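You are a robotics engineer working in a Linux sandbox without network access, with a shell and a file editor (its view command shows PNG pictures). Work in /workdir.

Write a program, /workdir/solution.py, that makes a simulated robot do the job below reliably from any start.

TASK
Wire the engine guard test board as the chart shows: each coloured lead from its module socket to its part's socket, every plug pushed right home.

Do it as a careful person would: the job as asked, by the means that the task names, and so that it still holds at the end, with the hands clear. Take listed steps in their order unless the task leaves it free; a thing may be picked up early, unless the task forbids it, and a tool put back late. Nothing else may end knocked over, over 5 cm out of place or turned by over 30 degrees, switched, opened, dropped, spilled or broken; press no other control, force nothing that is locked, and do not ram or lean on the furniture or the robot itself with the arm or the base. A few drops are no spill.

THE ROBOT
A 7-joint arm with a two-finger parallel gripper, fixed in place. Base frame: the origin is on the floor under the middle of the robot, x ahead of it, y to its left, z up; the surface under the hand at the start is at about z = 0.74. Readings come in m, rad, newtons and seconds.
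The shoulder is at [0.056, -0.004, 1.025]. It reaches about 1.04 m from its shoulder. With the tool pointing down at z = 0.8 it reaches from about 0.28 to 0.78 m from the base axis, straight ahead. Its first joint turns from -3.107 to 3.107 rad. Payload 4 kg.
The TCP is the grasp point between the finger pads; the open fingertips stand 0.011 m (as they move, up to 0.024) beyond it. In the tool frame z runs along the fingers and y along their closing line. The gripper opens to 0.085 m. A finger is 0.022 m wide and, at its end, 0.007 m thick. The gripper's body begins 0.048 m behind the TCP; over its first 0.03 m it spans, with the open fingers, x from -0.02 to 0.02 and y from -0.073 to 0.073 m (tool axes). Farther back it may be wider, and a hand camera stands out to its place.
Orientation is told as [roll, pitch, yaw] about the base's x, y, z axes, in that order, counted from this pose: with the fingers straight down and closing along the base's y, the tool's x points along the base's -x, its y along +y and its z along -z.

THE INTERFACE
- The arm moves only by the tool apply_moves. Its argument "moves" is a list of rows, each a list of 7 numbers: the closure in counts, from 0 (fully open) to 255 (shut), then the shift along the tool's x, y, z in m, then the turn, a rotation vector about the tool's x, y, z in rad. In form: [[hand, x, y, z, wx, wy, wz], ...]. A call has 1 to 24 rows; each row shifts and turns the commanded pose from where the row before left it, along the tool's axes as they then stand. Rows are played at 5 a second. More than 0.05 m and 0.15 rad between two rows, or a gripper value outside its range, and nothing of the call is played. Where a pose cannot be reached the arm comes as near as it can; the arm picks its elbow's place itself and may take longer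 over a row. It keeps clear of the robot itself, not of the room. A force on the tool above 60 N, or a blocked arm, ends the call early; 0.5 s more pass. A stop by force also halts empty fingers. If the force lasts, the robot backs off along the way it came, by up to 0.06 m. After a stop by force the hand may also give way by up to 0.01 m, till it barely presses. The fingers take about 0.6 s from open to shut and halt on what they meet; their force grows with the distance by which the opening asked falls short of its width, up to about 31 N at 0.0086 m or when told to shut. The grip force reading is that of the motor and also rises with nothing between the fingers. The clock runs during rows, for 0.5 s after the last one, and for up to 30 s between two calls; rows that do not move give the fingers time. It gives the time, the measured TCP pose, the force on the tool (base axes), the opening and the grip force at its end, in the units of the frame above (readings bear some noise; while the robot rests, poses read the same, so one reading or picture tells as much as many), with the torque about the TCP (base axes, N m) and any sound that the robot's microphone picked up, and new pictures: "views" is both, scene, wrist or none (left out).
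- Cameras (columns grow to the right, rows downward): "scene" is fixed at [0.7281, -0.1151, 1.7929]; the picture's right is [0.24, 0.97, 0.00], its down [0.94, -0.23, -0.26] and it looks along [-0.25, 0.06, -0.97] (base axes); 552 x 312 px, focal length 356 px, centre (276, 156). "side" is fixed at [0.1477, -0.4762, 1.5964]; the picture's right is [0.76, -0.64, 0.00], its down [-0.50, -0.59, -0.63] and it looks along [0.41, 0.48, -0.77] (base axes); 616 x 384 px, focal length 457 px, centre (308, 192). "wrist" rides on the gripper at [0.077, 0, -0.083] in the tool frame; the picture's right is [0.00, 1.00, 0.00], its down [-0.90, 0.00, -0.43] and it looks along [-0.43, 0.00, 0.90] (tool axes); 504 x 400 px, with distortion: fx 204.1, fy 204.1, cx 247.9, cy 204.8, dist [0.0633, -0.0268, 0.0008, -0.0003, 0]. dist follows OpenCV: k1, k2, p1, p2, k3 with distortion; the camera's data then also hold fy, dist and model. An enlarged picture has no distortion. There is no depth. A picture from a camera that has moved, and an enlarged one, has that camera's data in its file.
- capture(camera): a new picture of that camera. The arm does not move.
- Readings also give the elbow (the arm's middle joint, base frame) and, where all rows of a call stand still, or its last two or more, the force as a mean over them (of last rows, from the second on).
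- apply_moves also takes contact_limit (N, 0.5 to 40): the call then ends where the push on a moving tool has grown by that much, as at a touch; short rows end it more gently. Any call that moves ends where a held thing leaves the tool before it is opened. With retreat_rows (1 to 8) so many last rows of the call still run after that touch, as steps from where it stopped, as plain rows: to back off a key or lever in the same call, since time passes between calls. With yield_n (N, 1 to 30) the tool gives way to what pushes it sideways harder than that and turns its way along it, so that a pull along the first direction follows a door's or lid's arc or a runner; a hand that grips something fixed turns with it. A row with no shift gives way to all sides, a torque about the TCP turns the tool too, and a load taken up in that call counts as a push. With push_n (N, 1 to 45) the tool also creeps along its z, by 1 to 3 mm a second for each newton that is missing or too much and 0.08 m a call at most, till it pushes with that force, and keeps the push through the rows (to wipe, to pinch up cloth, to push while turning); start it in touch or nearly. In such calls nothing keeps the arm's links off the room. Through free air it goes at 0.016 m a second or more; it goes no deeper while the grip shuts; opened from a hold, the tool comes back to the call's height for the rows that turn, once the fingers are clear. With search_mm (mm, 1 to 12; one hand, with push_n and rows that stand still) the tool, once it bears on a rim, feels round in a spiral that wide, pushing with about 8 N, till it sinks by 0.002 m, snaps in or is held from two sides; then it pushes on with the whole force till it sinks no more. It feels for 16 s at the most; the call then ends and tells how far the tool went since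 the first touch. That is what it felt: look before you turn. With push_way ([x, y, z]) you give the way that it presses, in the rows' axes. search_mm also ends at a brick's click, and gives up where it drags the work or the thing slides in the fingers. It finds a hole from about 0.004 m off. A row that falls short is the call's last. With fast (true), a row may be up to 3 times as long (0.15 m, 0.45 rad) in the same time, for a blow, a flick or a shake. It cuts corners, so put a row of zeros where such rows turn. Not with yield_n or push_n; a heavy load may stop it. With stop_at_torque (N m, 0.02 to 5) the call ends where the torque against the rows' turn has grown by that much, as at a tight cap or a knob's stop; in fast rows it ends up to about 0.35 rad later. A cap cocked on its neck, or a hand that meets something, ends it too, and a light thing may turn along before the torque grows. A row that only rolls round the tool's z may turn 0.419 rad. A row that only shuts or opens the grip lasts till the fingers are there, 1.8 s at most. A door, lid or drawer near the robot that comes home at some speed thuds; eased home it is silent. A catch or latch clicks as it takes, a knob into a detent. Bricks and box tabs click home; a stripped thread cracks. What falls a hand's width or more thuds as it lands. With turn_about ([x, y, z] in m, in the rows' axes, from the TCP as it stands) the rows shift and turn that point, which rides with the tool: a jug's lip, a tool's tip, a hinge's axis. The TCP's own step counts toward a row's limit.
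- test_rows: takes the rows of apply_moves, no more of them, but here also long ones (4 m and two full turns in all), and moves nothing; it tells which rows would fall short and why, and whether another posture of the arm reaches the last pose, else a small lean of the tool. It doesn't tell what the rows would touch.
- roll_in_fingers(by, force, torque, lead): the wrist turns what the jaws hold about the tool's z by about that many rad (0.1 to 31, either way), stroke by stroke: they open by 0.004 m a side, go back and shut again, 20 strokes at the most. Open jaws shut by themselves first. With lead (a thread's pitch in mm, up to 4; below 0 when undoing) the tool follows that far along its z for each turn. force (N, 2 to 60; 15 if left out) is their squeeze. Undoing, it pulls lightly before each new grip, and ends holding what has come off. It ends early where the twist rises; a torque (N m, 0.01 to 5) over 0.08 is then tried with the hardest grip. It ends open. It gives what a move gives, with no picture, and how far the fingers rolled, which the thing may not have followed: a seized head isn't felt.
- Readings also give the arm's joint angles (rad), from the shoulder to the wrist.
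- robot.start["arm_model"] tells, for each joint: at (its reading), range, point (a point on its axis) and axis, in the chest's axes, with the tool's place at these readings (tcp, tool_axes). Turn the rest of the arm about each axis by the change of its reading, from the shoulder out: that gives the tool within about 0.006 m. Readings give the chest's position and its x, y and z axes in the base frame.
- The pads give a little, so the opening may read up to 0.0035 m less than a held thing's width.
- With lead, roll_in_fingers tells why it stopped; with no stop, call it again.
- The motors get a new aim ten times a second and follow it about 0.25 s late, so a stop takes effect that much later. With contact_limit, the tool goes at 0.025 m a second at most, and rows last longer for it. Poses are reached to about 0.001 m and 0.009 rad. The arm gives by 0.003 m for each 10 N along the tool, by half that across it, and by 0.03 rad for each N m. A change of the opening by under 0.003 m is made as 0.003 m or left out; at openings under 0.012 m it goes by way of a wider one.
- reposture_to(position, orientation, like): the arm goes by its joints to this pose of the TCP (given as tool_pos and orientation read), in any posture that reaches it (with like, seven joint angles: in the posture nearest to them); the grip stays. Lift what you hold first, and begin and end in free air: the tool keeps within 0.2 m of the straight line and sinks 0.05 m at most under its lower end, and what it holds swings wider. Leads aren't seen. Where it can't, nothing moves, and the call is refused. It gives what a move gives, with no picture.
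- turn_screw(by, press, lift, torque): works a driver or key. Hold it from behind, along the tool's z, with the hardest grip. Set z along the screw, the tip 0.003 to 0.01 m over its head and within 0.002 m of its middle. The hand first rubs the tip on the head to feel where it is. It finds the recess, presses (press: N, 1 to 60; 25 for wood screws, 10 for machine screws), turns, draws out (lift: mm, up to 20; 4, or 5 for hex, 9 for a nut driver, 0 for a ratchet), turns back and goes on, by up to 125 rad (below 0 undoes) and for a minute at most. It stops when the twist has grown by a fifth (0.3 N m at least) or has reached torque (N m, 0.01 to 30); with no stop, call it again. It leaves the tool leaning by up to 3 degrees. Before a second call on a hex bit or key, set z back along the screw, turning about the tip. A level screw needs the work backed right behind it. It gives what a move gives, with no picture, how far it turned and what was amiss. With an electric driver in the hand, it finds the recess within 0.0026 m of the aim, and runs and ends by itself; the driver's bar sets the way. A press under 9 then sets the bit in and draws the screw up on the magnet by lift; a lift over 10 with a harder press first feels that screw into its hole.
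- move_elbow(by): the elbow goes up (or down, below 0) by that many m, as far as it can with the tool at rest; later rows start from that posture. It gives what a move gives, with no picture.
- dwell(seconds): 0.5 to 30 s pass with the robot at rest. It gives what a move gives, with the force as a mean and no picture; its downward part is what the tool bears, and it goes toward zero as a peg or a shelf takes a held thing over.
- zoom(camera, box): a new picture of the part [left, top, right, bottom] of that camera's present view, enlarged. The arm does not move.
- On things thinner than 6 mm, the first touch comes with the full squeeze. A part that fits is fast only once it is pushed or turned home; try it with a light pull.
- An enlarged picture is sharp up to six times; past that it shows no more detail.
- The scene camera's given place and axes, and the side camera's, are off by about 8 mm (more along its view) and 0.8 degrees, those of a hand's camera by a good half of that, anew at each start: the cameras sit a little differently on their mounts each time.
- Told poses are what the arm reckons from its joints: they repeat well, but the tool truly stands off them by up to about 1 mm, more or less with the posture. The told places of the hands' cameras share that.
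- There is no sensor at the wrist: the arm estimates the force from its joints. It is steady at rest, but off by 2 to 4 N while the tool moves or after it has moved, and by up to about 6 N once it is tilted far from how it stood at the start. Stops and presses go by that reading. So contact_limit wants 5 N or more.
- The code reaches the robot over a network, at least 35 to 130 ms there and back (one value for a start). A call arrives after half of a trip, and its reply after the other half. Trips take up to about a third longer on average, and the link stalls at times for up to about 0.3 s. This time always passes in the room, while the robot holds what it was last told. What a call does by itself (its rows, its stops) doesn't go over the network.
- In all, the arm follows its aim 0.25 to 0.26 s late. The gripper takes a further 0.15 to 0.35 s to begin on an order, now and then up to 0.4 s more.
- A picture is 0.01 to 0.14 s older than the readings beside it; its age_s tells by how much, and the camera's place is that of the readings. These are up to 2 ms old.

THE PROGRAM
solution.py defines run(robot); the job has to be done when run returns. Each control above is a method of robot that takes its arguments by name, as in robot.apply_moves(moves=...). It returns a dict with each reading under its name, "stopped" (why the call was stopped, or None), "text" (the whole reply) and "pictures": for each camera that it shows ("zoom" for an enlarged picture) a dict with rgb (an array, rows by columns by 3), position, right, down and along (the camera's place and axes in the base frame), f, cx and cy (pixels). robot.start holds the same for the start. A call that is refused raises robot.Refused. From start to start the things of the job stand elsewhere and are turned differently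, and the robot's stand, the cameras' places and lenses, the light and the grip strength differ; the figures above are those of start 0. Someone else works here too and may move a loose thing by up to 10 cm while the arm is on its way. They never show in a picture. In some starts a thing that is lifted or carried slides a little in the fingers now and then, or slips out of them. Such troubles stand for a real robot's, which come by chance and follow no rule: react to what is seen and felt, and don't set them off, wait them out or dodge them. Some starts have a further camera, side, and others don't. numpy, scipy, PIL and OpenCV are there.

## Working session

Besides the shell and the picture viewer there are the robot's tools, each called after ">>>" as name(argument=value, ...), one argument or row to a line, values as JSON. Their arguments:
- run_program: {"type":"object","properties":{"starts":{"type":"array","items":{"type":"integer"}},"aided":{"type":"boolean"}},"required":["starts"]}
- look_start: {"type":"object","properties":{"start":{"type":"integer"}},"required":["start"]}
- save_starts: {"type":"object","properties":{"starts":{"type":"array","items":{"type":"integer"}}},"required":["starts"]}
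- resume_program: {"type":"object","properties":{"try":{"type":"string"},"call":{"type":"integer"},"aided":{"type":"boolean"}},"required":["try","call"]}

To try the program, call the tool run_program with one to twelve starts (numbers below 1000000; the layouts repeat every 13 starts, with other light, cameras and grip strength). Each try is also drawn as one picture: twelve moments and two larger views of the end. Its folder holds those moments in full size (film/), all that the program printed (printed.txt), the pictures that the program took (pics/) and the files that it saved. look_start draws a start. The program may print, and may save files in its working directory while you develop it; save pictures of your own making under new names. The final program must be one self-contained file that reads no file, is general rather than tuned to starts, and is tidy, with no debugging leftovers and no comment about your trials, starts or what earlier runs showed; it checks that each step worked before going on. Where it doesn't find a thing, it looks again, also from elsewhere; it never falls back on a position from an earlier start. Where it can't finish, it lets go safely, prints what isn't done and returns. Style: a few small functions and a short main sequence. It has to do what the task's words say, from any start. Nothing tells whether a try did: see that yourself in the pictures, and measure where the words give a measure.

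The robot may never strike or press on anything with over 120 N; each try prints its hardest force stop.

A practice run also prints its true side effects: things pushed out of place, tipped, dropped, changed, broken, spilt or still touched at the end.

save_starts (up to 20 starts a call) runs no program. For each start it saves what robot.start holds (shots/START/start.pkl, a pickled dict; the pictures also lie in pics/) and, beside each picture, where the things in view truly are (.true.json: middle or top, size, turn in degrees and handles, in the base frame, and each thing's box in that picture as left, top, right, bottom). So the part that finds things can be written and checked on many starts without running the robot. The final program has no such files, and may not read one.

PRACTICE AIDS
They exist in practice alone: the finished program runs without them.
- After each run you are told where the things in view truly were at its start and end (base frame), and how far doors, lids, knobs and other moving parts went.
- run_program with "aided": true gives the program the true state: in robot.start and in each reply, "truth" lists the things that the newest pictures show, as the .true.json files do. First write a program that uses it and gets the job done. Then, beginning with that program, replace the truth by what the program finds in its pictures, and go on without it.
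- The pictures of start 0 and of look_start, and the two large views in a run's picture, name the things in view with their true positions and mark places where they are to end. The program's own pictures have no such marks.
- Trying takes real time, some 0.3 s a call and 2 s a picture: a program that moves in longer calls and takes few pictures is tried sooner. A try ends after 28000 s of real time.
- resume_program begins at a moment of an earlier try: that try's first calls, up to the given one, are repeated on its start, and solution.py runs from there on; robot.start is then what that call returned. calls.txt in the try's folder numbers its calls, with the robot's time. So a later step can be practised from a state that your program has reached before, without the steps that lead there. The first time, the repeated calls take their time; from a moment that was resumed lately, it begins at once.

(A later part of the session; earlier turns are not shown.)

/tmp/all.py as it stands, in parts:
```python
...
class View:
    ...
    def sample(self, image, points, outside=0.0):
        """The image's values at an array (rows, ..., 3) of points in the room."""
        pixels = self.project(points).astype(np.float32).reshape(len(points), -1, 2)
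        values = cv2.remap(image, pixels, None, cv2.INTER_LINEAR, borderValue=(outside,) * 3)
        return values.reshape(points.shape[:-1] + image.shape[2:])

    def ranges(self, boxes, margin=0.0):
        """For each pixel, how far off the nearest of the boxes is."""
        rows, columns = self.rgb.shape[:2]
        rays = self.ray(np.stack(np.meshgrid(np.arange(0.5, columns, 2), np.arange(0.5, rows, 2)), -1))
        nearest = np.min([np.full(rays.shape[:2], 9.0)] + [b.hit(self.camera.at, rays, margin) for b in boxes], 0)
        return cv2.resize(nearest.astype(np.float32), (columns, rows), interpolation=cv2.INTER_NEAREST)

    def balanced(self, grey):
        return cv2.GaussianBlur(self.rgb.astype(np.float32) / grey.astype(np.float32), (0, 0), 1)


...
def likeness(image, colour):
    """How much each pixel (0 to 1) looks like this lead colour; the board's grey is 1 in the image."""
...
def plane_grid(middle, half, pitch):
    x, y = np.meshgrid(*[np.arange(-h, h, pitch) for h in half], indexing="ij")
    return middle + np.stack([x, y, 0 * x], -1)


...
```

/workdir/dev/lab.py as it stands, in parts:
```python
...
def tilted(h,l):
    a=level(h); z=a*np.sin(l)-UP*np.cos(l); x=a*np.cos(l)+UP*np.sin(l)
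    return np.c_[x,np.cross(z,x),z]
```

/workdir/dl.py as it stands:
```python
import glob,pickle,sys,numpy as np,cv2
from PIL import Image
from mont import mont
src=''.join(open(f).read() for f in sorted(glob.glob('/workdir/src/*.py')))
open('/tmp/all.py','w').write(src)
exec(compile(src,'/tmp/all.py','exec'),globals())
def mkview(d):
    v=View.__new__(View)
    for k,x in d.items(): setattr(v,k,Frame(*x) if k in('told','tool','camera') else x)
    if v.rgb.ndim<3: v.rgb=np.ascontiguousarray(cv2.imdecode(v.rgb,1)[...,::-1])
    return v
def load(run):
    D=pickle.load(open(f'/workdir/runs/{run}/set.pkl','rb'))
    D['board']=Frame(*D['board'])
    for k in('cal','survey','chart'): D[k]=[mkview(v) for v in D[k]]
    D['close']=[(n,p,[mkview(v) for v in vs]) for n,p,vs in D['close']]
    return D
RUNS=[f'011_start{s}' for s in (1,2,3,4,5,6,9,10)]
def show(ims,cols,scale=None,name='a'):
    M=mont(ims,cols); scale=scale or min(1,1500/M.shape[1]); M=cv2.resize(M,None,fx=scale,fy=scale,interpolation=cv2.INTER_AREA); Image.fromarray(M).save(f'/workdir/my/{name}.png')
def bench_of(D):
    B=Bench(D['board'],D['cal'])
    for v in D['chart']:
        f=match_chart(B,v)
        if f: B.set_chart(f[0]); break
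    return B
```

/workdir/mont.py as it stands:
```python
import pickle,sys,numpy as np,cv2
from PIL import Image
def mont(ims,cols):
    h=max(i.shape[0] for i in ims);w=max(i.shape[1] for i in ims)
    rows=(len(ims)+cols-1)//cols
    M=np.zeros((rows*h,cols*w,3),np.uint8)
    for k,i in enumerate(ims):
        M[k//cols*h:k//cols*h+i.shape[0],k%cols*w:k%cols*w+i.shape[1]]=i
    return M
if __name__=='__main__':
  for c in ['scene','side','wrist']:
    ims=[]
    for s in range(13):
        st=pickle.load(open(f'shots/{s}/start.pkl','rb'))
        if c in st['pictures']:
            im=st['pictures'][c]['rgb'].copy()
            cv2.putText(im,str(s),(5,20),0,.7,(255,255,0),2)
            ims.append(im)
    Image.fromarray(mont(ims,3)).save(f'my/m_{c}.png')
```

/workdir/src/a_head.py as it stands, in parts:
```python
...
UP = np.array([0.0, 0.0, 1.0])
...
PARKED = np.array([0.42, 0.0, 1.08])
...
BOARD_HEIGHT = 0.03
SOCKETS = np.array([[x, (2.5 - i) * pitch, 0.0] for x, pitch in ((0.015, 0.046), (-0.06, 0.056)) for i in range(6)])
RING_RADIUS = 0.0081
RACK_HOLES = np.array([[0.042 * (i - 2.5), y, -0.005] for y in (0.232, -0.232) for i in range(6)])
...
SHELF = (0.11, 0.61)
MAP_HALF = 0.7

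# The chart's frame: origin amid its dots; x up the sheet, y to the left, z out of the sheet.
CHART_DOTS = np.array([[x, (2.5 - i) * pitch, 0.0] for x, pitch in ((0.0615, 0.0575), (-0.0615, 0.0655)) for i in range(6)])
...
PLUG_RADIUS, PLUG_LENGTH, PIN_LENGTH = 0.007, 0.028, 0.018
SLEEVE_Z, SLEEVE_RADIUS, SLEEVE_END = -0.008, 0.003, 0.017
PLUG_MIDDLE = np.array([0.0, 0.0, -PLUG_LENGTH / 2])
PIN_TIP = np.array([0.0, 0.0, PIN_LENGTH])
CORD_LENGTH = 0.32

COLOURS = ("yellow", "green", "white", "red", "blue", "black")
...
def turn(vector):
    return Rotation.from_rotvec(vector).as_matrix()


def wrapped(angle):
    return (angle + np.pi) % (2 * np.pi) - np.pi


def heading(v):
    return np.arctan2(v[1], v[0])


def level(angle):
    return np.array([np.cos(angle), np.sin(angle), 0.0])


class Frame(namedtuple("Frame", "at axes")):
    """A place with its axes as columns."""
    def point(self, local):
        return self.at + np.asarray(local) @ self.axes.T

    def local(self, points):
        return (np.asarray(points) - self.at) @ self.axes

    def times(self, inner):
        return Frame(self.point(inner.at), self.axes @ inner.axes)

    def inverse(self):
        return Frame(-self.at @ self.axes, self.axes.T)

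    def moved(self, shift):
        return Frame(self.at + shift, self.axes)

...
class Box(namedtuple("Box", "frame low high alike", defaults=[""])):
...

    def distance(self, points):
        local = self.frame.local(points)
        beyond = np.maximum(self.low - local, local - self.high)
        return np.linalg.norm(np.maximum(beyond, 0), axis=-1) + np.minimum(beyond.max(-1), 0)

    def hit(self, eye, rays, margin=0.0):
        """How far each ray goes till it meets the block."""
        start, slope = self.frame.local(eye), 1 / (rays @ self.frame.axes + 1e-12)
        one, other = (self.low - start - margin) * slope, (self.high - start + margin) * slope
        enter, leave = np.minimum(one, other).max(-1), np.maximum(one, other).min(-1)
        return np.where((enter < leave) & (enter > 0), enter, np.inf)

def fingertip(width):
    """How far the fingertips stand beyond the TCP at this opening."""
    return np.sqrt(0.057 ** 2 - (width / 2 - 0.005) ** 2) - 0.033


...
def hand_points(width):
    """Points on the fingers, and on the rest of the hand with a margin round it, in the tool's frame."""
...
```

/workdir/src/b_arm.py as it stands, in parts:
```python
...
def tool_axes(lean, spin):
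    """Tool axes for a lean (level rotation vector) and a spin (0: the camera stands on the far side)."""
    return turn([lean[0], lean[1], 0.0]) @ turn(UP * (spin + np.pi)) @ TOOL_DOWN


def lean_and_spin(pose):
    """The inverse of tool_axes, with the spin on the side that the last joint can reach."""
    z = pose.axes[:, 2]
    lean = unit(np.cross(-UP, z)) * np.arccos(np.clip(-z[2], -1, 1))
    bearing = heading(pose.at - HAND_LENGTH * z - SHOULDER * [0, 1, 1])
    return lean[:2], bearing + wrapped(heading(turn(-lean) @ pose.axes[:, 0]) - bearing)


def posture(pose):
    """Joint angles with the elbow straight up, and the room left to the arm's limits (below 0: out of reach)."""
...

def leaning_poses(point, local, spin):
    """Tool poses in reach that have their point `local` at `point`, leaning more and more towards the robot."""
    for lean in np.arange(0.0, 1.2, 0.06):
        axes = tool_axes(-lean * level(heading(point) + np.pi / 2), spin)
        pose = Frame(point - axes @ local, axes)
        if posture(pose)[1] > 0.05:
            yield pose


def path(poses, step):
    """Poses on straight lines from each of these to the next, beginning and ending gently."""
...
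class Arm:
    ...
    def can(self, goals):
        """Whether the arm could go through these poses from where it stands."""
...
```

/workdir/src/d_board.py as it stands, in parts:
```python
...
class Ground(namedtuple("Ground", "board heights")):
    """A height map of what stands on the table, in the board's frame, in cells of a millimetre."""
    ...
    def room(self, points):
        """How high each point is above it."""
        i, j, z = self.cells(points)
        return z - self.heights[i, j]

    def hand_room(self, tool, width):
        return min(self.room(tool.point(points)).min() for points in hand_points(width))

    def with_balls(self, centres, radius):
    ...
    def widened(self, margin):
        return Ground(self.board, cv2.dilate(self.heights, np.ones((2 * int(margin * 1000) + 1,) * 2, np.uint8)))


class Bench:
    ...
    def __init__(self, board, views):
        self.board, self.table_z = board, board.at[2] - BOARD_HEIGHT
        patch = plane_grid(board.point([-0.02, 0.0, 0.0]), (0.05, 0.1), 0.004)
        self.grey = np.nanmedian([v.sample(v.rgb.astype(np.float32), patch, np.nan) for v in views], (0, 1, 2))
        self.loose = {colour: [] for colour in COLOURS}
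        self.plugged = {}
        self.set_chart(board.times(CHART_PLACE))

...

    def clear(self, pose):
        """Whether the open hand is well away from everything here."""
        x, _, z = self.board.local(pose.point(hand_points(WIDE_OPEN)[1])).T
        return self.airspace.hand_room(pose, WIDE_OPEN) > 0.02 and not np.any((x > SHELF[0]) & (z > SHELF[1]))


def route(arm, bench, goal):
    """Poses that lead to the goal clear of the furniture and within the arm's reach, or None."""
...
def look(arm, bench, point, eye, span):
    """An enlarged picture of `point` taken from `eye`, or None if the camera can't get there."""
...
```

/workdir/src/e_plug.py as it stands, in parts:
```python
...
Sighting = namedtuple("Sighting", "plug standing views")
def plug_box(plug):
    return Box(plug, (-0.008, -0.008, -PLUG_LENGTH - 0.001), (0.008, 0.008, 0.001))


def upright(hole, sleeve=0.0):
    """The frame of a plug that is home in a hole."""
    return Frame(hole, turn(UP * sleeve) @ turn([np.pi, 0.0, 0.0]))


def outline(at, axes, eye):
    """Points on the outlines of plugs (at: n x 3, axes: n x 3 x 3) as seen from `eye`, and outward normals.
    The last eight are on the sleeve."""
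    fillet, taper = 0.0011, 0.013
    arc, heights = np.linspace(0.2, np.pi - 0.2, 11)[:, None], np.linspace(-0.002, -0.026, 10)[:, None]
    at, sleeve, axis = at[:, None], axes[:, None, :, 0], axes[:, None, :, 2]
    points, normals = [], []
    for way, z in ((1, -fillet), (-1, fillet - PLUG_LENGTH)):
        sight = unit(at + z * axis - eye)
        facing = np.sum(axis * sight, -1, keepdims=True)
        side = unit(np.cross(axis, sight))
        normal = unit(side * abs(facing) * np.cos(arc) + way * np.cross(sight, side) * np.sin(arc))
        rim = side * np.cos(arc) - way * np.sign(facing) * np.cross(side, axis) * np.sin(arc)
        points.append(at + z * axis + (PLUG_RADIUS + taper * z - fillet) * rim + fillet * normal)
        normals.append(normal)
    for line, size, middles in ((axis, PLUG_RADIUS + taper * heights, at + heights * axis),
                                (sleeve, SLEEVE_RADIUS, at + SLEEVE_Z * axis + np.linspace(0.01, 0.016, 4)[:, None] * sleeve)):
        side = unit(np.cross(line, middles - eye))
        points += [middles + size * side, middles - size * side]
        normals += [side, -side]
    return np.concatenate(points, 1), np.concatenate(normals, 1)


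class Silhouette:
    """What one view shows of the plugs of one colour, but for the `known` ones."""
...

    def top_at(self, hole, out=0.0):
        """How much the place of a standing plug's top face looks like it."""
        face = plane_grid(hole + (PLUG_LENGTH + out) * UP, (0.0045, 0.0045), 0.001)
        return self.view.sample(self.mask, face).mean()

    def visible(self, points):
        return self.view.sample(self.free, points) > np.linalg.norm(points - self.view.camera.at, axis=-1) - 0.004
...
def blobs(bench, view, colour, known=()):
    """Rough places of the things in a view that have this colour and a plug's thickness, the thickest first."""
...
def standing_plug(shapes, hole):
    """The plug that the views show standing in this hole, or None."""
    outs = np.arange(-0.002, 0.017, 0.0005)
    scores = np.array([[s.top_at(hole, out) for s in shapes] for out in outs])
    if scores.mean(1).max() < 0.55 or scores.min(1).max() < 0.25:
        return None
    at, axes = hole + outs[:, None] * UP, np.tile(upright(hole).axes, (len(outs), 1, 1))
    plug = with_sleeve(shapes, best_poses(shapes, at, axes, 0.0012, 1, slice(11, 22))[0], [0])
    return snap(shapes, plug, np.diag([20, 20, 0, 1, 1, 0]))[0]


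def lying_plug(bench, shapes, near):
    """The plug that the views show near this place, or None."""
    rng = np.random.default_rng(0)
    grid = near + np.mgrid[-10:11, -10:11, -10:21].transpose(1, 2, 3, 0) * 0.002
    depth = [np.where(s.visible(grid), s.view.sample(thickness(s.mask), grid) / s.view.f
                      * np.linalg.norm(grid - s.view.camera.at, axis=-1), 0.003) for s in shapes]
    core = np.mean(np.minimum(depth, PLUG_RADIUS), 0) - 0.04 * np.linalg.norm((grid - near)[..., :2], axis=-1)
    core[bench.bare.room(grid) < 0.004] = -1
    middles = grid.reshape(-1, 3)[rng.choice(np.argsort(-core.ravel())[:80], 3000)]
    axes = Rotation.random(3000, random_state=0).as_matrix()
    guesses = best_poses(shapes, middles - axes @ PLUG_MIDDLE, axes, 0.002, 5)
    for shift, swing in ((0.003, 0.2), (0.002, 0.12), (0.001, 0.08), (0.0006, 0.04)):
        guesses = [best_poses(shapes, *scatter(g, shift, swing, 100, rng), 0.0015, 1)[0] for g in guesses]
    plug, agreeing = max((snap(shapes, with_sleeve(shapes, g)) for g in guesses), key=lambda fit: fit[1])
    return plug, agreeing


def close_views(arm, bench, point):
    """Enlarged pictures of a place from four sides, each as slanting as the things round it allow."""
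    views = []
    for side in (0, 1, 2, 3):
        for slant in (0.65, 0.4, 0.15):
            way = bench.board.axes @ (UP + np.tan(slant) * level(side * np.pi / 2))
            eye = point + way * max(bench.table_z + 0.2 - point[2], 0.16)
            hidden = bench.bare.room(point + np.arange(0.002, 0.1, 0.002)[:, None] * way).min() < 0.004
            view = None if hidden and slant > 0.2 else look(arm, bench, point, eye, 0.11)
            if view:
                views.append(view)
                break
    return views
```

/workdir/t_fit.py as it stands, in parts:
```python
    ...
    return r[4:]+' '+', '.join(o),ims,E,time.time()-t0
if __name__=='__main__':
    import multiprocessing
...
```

View /workdir/my/a.png

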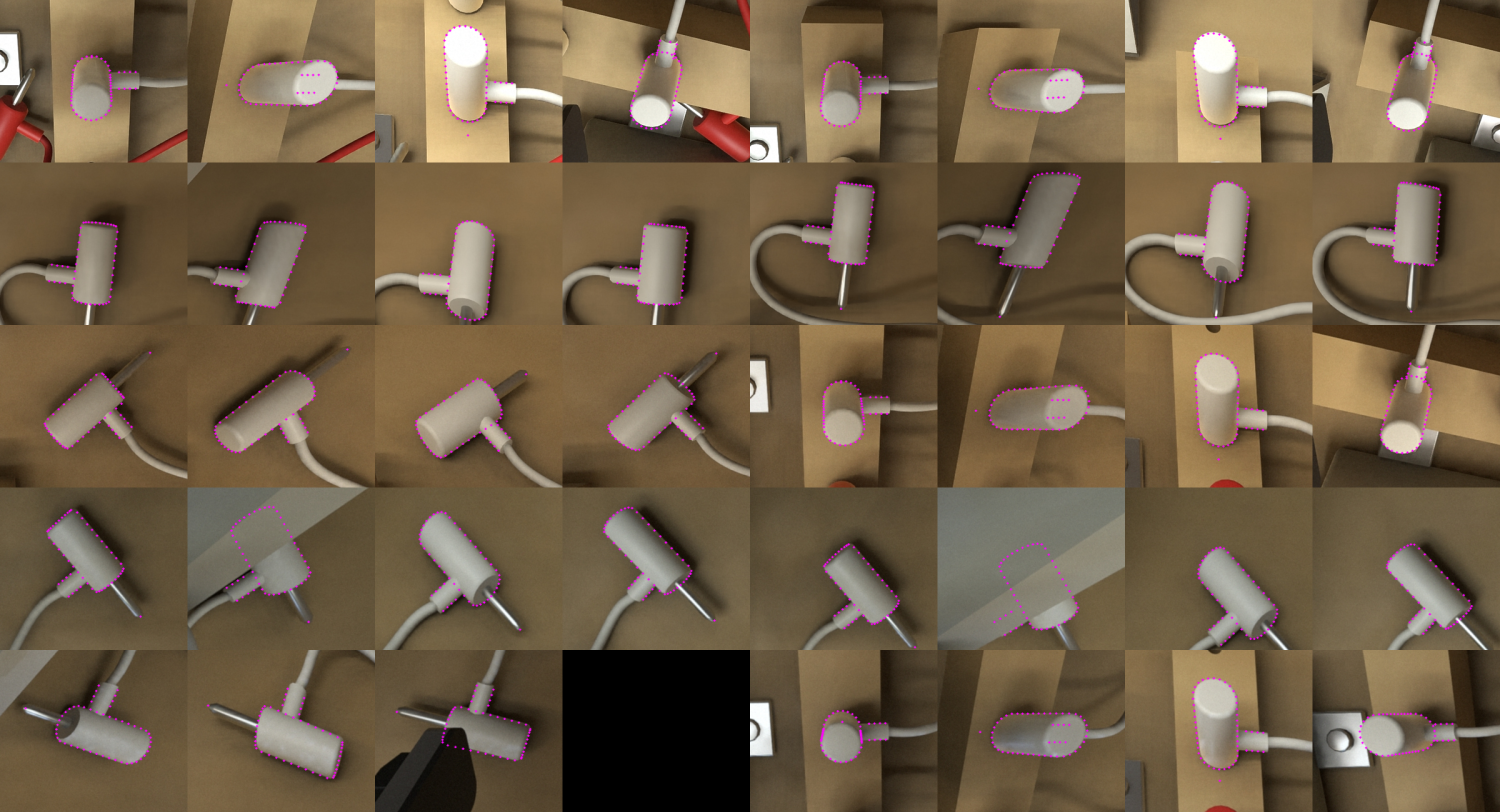

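```bash
cd /workdir; export OMP_NUM_THREADS=1 OPENBLAS_NUM_THREADS=1; python - <<'E'
s=open('src/e_plug.py').read()
s=s.replace('''    def top_at(self, hole, out=0.0):
        """How much the place of a standing plug's top face looks like it."""
        face = plane_grid(hole + (PLUG_LENGTH + out) * UP, (0.0045, 0.0045), 0.001)
        return self.view.sample(self.mask, face).mean()

''','')
s=s.replace('''def outline(at''','''def top_seen(view, mask, hole):
    """How much of the mask lies where the top face of a plug in this hole would be."""
    return view.sample(mask, plane_grid(hole + PLUG_LENGTH * UP, (0.0045, 0.0045), 0.001)).mean()


def outline(at''')
s=s.replace("s.top_at(hole, out)","top_seen(s.view, s.mask, hole + out * UP)")
s=s.replace("np.diag([20, 20, 0, 1, 1, 0])","np.diag([20, 20, 0, 0.02, 0.02, 0])")
s=s.replace("    core[bench.bare.room(grid) < 0.004] = -1\n","    core[bench.distance(grid) < 0.004] = -1\n")
s=s.replace("    return plug, agreeing\n\n\ndef close","    return plug if agreeing > 0.33 else None\n\n\ndef close")
s=s.replace("hidden = bench.bare.room(point + np.arange(0.002, 0.1, 0.002)[:, None] * way).min() < 0.004","hidden = bench.distance(point + np.arange(0.008, 0.2, 0.002)[:, None] * way).min() < 0.002")
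s=s.rstrip('\n')+'''


def examine(arm, bench, colour, place, known):
    """A close look at a place where a plug seems to be; gives the sighting or None."""
    views = close_views(arm, bench, place)
    if len(views) < 2:
        return None
    shapes = [Silhouette(bench, view, colour, known) for view in views]
    hole = min(bench.holes, key=lambda hole: np.linalg.norm(hole - place))
    plug = np.linalg.norm((hole - place)[:2]) < 0.025 and standing_plug(shapes, hole) or lying_plug(bench, shapes, place)
    if plug is None or any(plug_box(other).distance(plug.point(PLUG_MIDDLE)) < 0.003 for other in known):
        return None
    return Sighting(plug, bench.distance(plug.point(PIN_TIP)) < -0.004 and plug.axes[2, 2] < -0.9, views)


def survey(arm, bench, tile):
    """Looks over one part of the table and notes which plugs stand in the holes that it shows well."""
    x, y = tile
    middle = bench.board.point([x, y, -BOARD_HEIGHT])
    view = look(arm, bench, middle, bench.board.point([x - 0.03, 0.78 * y, 0.31]), 0.44)
    if view:
        image = view.balanced(bench.grey)
        masks = {colour: likeness(image, colour) for colour in COLOURS}
        bench.tiles[tile] = view, masks
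        for index, hole in enumerate(bench.board.point(RACK_HOLES)):
            if np.linalg.norm(hole - middle) < 0.2:
                bench.racked[index] = max(COLOURS, key=lambda colour: top_seen(view, masks[colour], hole))
                if top_seen(view, masks[bench.racked[index]], hole) < 0.45:
                    del bench.racked[index]
    return view


def likely_places(bench, view, colour, known):
    """Where plugs of this colour seem to be: first those in the racks, then the loose ones in this view."""
    racked = [upright(bench.board.point(RACK_HOLES[i])) for i, c in bench.racked.items() if c == colour]
    return [plug.point(PLUG_MIDDLE) for plug in racked] + blobs(bench, view, colour, known + racked)


def find_plugs(arm, bench, colour, count):
    """Sightings of up to `count` plugs of this colour that aren't wired yet."""
    found, examined, wired = [], [], list(bench.plugged.values())

    def remoteness(tile):
        return min([np.linalg.norm(bench.board.local(p)[:2] - tile) for p in bench.last_seen[colour]], default=0)

    def places():
        yield from bench.unseated.pop(colour, [])
        for tile in sorted(TILES, key=remoteness):
            view = survey(arm, bench, tile)
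            yield from likely_places(bench, view, colour, wired + [s.plug for s in found])[:4] if view else []

    for place in places():
        taken = [plug_box(s.plug).distance(place) < 0.008 for s in found]
        if not any(taken + [np.linalg.norm(place - other) < 0.012 for other in examined]):
            examined.append(place)
            found += filter(None, [examine(arm, bench, colour, place, wired + [s.plug for s in found])])
        if len(found) == count:
            break
    bench.last_seen[colour] = [s.plug.at for s in found]
    return found


'''
open('src/e_plug.py','w').write(s)
s=open('src/d_board.py').read()
s=s.replace('''        self.loose = {colour: [] for colour in COLOURS}
        self.plugged = {}
''','''        self.holes = board.point(np.r_[SOCKETS, RACK_HOLES])
        self.last_seen = {colour: [] for colour in COLOURS}
        self.tiles, self.racked, self.plugged, self.unseated = {}, {}, {}, {}
''')
s=s.replace('''    def clear(self, pose):''','''    def distance(self, points):
        """How far points are from the nearest fixed thing."""
        return np.min([box.distance(points) for box in self.fixtures], 0)

    def ground(self, but=None):
        """The height map with the standing plugs, but for one at this place."""
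        holes = [plug.at for plug in self.plugged.values()] + [self.board.point(RACK_HOLES[i]) for i in self.racked]
        tops = [hole + 0.022 * UP for hole in holes if but is None or np.linalg.norm((hole - but)[:2]) > 0.008]
        return self.bare.with_balls(tops, 0.01)

    def clear(self, pose):''')
open('src/d_board.py','w').write(s)
s=open('src/a_head.py').read()
s=s.replace("MAP_HALF = 0.7\n","MAP_HALF = 0.7\nTILES = ((-0.25, 0.0), (-0.22, 0.28), (0.07, 0.28), (0.0, 0.0), (0.07, -0.28), (-0.22, -0.28))\n")
s=s.replace("CORD_LENGTH = 0.32\n","PLUG_GRIP, CORD_GRIP = (0.0122, 0.0148), (0.001, 0.006)\n")
open('src/a_head.py','w').write(s)
s=open('src/b_arm.py').read()
s=s.replace('''def lean_and_spin(pose):''','''def tilted(way, lean):
    """Tool axes with the camera on the side `way` and the fingers pointing that way by `lean`."""
    return tool_axes(-lean * level(way + np.pi / 2), way)


def lean_and_spin(pose):''')
s=s.replace('''def leaning_poses(''','''def in_reach(pose):
    return posture(pose)[1] > 0 and abs(wrapped(lean_and_spin(pose)[1] - heading(pose.at))) < 2.75


def leaning_poses(''')
open('src/b_arm.py','w').write(s)
E
cat > src/f_plan.py <<'E'
# ---------------------------------------------------------------- planning

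Grasp = namedtuple("Grasp", "cost tool held opening")


@functools.lru_cache
def grips(slant):
    """Places of the TCP in a plug's frame for fingers that slant so much to its pin, and how firmly each holds."""
    axes, tip = turn([0.0, slant, 0.0]), fingertip(2 * PLUG_RADIUS)
    ends = np.array([[x, 0.0, z] for x in np.arange(-0.014, 0.0141, 0.001) for z in np.arange(-0.028, -0.001, 0.002)])
    x, _, z = np.moveaxis((np.arange(-0.027, 0, 0.001)[:, None] * UP - ends[:, None]) @ axes, -1, 0)
    within = np.minimum(0.011 - abs(x), -z)
    hold = np.minimum(np.clip(within / 0.003, 0, 1).sum(1), 13) + 300 * np.minimum(within.max(1), 0.009)
    good = (hold > 6.5) & (ends[:, 2] + 0.011 * abs(np.sin(slant)) < -0.002)
    return (ends - tip * axes[:, 2])[good], hold[good]


def carve(bench, views, colours, middle):
    """The points round `middle` that have one of these colours in all views."""
    grid = middle + np.mgrid[-22:23, -22:23, -12:25].transpose(1, 2, 3, 0) * 0.002
    filled = np.ones((len(colours),) + grid.shape[:3], bool)
    for view in views:
        image, on_board = view.balanced(bench.grey), view.ranges(bench.fixtures[:1], 0.002) < 1
        for index, colour in enumerate(colours):
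            mask = likeness(image, colour) * ~(on_board & (colour == "white"))
            filled[index] &= view.sample(cv2.dilate(mask, np.ones((3, 3), np.uint8)), grid) > 0.5
    points = grid[filled.any(0)]
    return points[bench.distance(points) > 0.001]


def strays(bench, sighting):
    """A height map of the cords and other plugs round a plug."""
    plug = sighting.plug
    points = carve(bench, sighting.views, COLOURS, plug.point(PLUG_MIDDLE))
    own = plug.point([[0, 0, z] for z in np.arange(-0.026, 0, 0.002)] + [[0.006, 0, SLEEVE_Z], [0.012, 0, SLEEVE_Z]])
    apart = np.linalg.norm((points[:, None] - own)[..., :2], axis=-1).min(1) > 0.009
    return Ground(bench.board, np.full_like(bench.bare.heights, -1)).with_balls(points[apart], 0.0015)


def grasps(bench, sighting, rng):
    """The ways to take a plug that leave the hand room, the best first."""
    plug, soft, found = sighting.plug, strays(bench, sighting), []
    sleeve = plug.point([[x, 0.0, SLEEVE_Z] for x in np.arange(0.008, SLEEVE_END + 0.003, 0.002)])
    hard = bench.ground(but=plug.at).widened(0.001).with_balls(sleeve, SLEEVE_RADIUS + 0.0003)
    level_roll = heading(np.cross(UP, plug.axes[:, 2]) @ plug.axes) - np.pi / 2
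    for roll, slant in itertools.product(level_roll + np.arange(24) * np.pi / 12, np.radians(SLANTS)):
        rolled = plug.axes @ turn(UP * roll)
        axes, (places, holds) = rolled @ turn([0.0, slant, 0.0]), grips(slant)
        places = plug.at + places @ rolled.T
        if axes[2, 2] > -0.55 or abs(axes[2, 1]) > 0.52 or not in_reach(Frame(places[0], axes)):
            continue
        for opening, penalty in ((0.03, 0), (0.021, 2)):
            fingers = np.r_[hand_points(opening)[0], hand_points(2 * PLUG_RADIUS)[0]] @ axes.T
            free = np.flatnonzero(hard.room(places[:, None] + fingers[np.argsort(fingers[:, 2])[:60]]).min(1) > 0)
            free = free[hard.room(places[free, None] + fingers).min(1, initial=1) > 0]
            if len(free):
                costs = np.sqrt(np.sum(soft.room(places[free, None] + fingers) < 0, 1)) - holds[free]
                tool = Frame(places[free[costs.argmin()]], axes)
                if hard.hand_room(tool, opening) > 0:
                    cost = costs.min() + penalty + 12 * abs(axes[2, 1]) + 4 * (1 + axes[2, 2]) + rng.uniform(0, 1.5)
                    found.append(Grasp(cost, tool, tool.inverse().times(plug), opening))
    return sorted(found, key=lambda grasp: grasp.cost)


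def stage(bench, socket):
    """The place in front of a part's socket where its lead's other plug is to wait."""
    return bench.board.point([-0.32, 1.5 * SOCKETS[socket][1], -BOARD_HEIGHT])


def seats(bench, socket, held, ground):
    """The frames, with their costs, in which a held plug can go into a socket with its cord towards the robot."""
    between_parts = -0.45 * np.sign(SOCKETS[socket][1]) * (socket in PART_SOCKETS)
    for turned in (0.0, 0.3, -0.3, 0.6, -0.6, 0.9, -0.9):
        seat = upright(bench.holes[socket], heading(-bench.board.axes[:, 0]) + between_parts + turned)
        tool = seat.moved(0.004 * UP).times(held.inverse())
        if tool.axes[2, 2] < -0.55 and in_reach(tool) and ground.hand_room(tool, RELEASE_OPENING) > 0.002:
            yield 4 * abs(turned) + 10 * (1 + tool.axes[2, 2]), seat


def aloft(bench, point, height):
    """A pose in reach with the TCP at this height over the board's top, above `point` or on its near side."""
    x, y, _ = bench.board.local(point)
    for back in np.arange(0.0, 0.3, 0.03):
        for pose in filter(bench.clear, leaning_poses(bench.board.point([min(x, 0.09) - back, y, height]), np.zeros(3), 0.0)):
            return pose
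    return Frame(PARKED, tool_axes((0, 0), 0))


def hoisting(bench, mate, landing):
    """Poses that take a lead up until its other plug hangs free, and then set that plug down at `landing`."""
    return [aloft(bench, mate, 0.2), aloft(bench, mate, 0.43), aloft(bench, landing, 0.43), aloft(bench, landing, 0.28)]


def passable(arm, bench, grasp, onward):
    """The route to above a grasp, if the arm can also take it and go on through the `onward` poses; else None."""
    over = grasp.tool.moved(HOVER * UP)
    if not all(bench.bare.hand_room(pose, grasp.opening) > 0.03 for pose in path([over, *onward], 0.04)):
        return None
    goals = route(arm, bench, over)
    return goals if goals and arm.can([*goals, grasp.tool, over, *onward]) else None


def clutter(bench, spots):
    """For places on the table, the share of their surroundings that was last seen to hold leads."""
    around = spots[:, None] + plane_grid(np.zeros(3), (0.04, 0.04), 0.003).reshape(-1, 3)
    shares = [view.sample(np.max(list(masks.values()), 0), around).mean(1) for view, masks in bench.tiles.values()]
    return np.max(shares, 0)


def free_spots(bench, near, reserved):
    """Places on the open table, the best first: close to `near`, and clear of leads and `reserved` places."""
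    spots = bench.board.point(plane_grid(np.array([-0.1, 0.0, -BOARD_HEIGHT]), (0.21, 0.41), 0.02).reshape(-1, 3))
    spots = spots[bench.bare.widened(0.05).room(spots) > -0.001]
    crowding = sum(np.clip(0.07 - np.linalg.norm(spots - place, axis=1), 0, 1) for place in reserved)
    return spots[np.argsort(np.linalg.norm(spots - near, axis=1) + clutter(bench, spots) + 2 * crowding)]


def layings(bench, held, spots):
    """Tool poses that lay a held plug on one of these spots, turned so that it can be taken for plugging in."""
    slant = np.arctan2(held.axes[0, 2], held.axes[2, 2])
    side, ground = 1 if slant > -0.1 else -1, bench.ground()
    lean = np.clip(side * np.pi / 2 - slant, -0.65, 0.85)
    ends = held.point([[0, 0, PIN_LENGTH], [0, 0, 0], [0, 0, -PLUG_LENGTH], [SLEEVE_END, 0, SLEEVE_Z]])
    for spot, pin in itertools.product(spots, (1.45, -1.45, 1.0, -1.0)):
        axes = tilted(pin + (side < 0) * np.pi, lean)
        lowest = min((hand_points(2 * PLUG_RADIUS)[0] @ axes[2]).min(), (ends @ axes[2] - [0.002, 0.007, 0.007, 0.005]).min())
        tool = Frame(spot - axes @ held.point(PLUG_MIDDLE) * [1, 1, 0] + (0.002 - lowest) * UP, axes)
        again = Frame(spot + 0.025 * UP, tilted(pin, 0.93))
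        if all(in_reach(pose) and ground.hand_room(pose, 0.03) > 0 for pose in (tool, again)):
            yield tool


E
sed -i 's/^PLUG_GRIP, CORD_GRIP = .*/&\nSLANTS = (0, 18, -18, 37, -37, 45, -45, 55, -55, 70, -70, 90, -90, 110, -110)\nRELEASE_OPENING, HOVER = 0.024, 0.1/; s/^RING_RADIUS = 0.0081/MODULE_SOCKETS, PART_SOCKETS = range(6), range(6, 12)\n&/' src/a_head.py
cat > t_grasp.py <<'E'
from dl import *
import time
def one(r):
    D=load(r); B=bench_of(D); o=[]; known=[]; rng=np.random.default_rng(0)
    S=[]
    for n,p,vs in D['close']:
        c=n.split()[0]
        globals()['close_views']=lambda *a: vs
        import dl; dl.close_views=lambda *a: vs
        s=examine(None,B,c,p+[0,0,.003],[k.plug for cc,k in S if cc==c])
        if s is None: o.append(c[:3]+' NONE'); continue
        S.append((c,s))
        if s.standing: B.racked[int(np.argmin(np.linalg.norm(B.holes[12:]-s.plug.at,axis=1)))]=c
    for c,s in S:
        t0=time.time(); G=grasps(B,s,rng); t1=time.time()-t0
        sock=6+['yellow','white','green','blue','red','black'].index(c); g=B.ground()
        P=sorted([(x.cost+k,x,seat) for x in G[:60] for k,seat in itertools.islice(seats(B,sock,x.held,g),1)],key=lambda p:p[0])
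        u=np.round(B.board.local(s.plug.at)*1000).astype(int)
        txt=f"{c[:3]}{'|' if s.standing else '_'} {u[0]},{u[1]} pin{np.degrees(heading(s.plug.axes[:,2])):.0f} slv{np.degrees(np.arcsin(s.plug.axes[2,0])):.0f} G{len(G)}"
        if G: txt+=f" c{G[0].cost:.0f}"
        if P: x=P[0][1]; txt+=f" INS c{P[0][0]:.0f} s{np.degrees(np.arctan2(x.held.axes[0,2],x.held.axes[2,2])):.0f} o{x.opening*1000:.0f}"
        o.append(txt)
    return r[4:]+f' t{t1:.1f}: '+' ; '.join(o)
if __name__=='__main__':
    import multiprocessing
    cv2.setNumThreads(1)
    for x in multiprocessing.Pool(2).map(one,RUNS): print(x)
E
time python t_grasp.py
```

```text
start1 t0.1: yel| -63,-232 pin172 slv-0 G279 c-16 INS c-16 s0 o30 ; red| -21,-232 pin144 slv-0 G251 c-16 INS c-16 s0 o30 ; whi| 63,-232 pin156 slv-0 G210 c-16 INS c-16 s0 o30 ; whi| 105,-232 pin180 slv-0 G168 c-16 INS c-15 s-0 o30 ; red_ 42,-199 pin-29 slv9 G0 ; yel_ -186,-191 pin30 slv7 G18 c-14 INS c-4 s37 o30 ; gre_ -178,145 pin-172 slv6 G4 c-14 ; gre_ -239,180 pin42 slv-9 G4 c-14 ; bla_ -36,187 pin180 slv-8 G0 ; bla_ 30,188 pin177 slv0 G0 ; blu| 63,232 pin-91 slv-0 G208 c-16 INS c-16 s0 o30 ; blu_ 140,269 pin136 slv7 G0
start2 t1.3: whi NONE ; yel_ -229,-285 pin56 slv8 G8 c-14 ; whi_ 156,-277 pin171 slv-11 G0 ; red| -21,-232 pin170 slv-0 G232 c-16 INS c-16 s-0 o30 ; red| 21,-232 pin-162 slv0 G191 c-16 INS c-16 s0 o30 ; yel_ -163,-181 pin-16 slv-9 G6 c-14 ; blu_ 45,189 pin-178 slv5 G0 ; gre_ -174,203 pin55 slv-10 G22 c-14 INS c-5 s37 o30 ; bla_ 14,205 pin15 slv18 G0 ; gre| -63,232 pin-145 slv-0 G270 c-16 INS c-16 s-0 o30 ; bla| -21,232 pin-84 slv-0 G244 c-16 INS c-16 s0 o30 ; blu| 105,232 pin-98 slv-0 G122 c-15 INS c-15 s-18 o30
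start3 t0.2: whi_ 161,-285 pin-50 slv3 G6 c-8 INS c-4 s-55 o30 ; yel_ -156,-267 pin17 slv7 G26 c-14 INS c-4 s37 o30 ; yel| -63,-232 pin105 slv-0 G264 c-16 INS c-16 s-0 o30 ; red| 21,-232 pin99 slv-0 G216 c-16 INS c-16 s-0 o30 ; whi| 63,-232 pin-63 slv0 G191 c-16 INS c-16 s0 o30 ; red_ -50,-210 pin-163 slv-5 G0 ; blu_ 151,179 pin-124 slv-9 G0 ; blu_ 104,204 pin19 slv-13 G0 ; bla_ 25,198 pin20 slv42 G0 ; bla_ -8,207 pin-4 slv8 G0 ; gre_ -78,215 pin118 slv0 G316 c-16 INS c-16 s-0 o30 ; gre_ -150,251 pin106 slv-5 G0
start4 t0.1: whi NONE ; whi_ 173,-275 pin-140 slv-10 G0 ; yel| -105,-232 pin-34 slv0 G283 c-16 INS c-16 s0 o30 ; yel| -63,-232 pin-94 slv0 G278 c-16 INS c-16 s0 o30 ; red| -21,-232 pin-3 slv0 G254 c-16 INS c-16 s-0 o30 ; red| 21,-232 pin34 slv-0 G238 c-16 INS c-16 s0 o30 ; bla_ 32,195 pin162 slv6 G0 ; gre| -105,232 pin158 slv0 G305 c-16 INS c-16 s-0 o30 ; gre| -63,232 pin-166 slv-0 G280 c-16 INS c-16 s-0 o30 ; bla| -21,232 pin-95 slv-0 G257 c-16 INS c-16 s0 o30 ; blu| 63,232 pin-70 slv-0 G202 c-16 INS c-16 s-0 o30 ; blu_ 146,262 pin-154 slv8 G0
start5 t0.1: whi_ 185,-242 pin68 slv13 G0 ; yel_ -141,-242 pin82 slv5 G12 c-14 ; red| -21,-232 pin52 slv-0 G186 c-16 INS c-16 s-0 o30 ; red| 21,-232 pin24 slv-0 G122 c-15 INS c-15 s18 o30 ; whi| 63,-232 pin-10 slv0 G96 c-15 INS c-15 s-18 o30 ; yel_ -46,-205 pin168 slv-3 G0 ; blu_ 85,209 pin3 slv6 G0 ; gre_ -170,211 pin-14 slv-10 G22 c-13 INS c-4 s37 o30 ; gre| -63,232 pin-19 slv-0 G258 c-16 INS c-15 s-0 o30 ; bla| -21,232 pin-37 slv-0 G212 c-16 INS c-16 s0 o30 ; bla| 21,232 pin-30 slv-0 G186 c-16 INS c-16 s0 o30 ; blu_ 130,276 pin-147 slv-10 G0
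start6 t2.4: whi NONE ; whi_ 128,-323 pin157 slv-10 G0 ; yel_ -175,-246 pin107 slv13 G8 c-14 ; red| -21,-232 pin138 slv-0 G234 c-16 INS c-16 s0 o30 ; red_ 11,-206 pin172 slv-3 G0 ; yel_ -52,-193 pin-12 slv7 G0 ; gre_ -274,103 pin-4 slv-8 G2 c-12 ; gre_ -203,142 pin16 slv4 G4 c-13 ; bla| -21,232 pin50 slv0 G289 c-16 INS c-16 s-0 o30 ; bla| 21,232 pin70 slv0 G277 c-15 INS c-15 s0 o30 ; blu| 63,232 pin4 slv0 G239 c-16 INS c-16 s0 o30 ; blu| 105,232 pin56 slv0 G211 c-16 INS c-16 s-0 o30
start9 t0.2: whi NONE ; whi_ 162,-266 pin16 slv10 G6 c8 INS c11 s45 o21 ; red| -21,-232 pin-175 slv0 G254 c-16 INS c-16 s0 o30 ; red| 21,-232 pin-175 slv0 G218 c-16 INS c-16 s-0 o30 ; yel_ -230,-173 pin-46 slv-8 G4 c-14 ; yel_ -208,-101 pin166 slv15 G6 c-7 INS c7 s-55 o30 ; gre_ -180,171 pin7 slv-10 G4 c-14 ; gre_ -64,187 pin-162 slv-13 G0 ; blu_ 54,195 pin169 slv-9 G0 ; bla_ -9,200 pin153 slv6 G0 ; bla| 21,232 pin-64 slv-0 G274 c-16 INS c-16 s0 o30 ; blu_ 142,319 pin5 slv-1 G6 c-8 INS c-4 s45 o30
start10 t0.1: whi NONE ; whi_ 157,-295 pin137 slv-16 G0 ; yel_ -162,-278 pin-128 slv-6 G18 c-14 INS c-2 s45 o30 ; yel| -63,-232 pin-117 slv0 G206 c-16 INS c-16 s-0 o30 ; red| -21,-232 pin-127 slv0 G141 c-15 INS c-15 s-0 o30 ; red| 21,-232 pin-139 slv0 G111 c-15 INS c-15 s-18 o30 ; bla_ 39,202 pin-6 slv12 G0 ; gre_ -160,217 pin-161 slv5 G0 ; gre| -63,232 pin-164 slv-0 G265 c-16 INS c-16 s-0 o30 ; bla| -21,232 pin148 slv0 G221 c-16 INS c-16 s0 o30 ; blu| 63,232 pin-141 slv-0 G136 c-15 INS c-15 s18 o30 ; blu_ 181,258 pin52 slv-9 G0
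real	1m38.974s
user	3m0.227s
sys	0m0.881s
```

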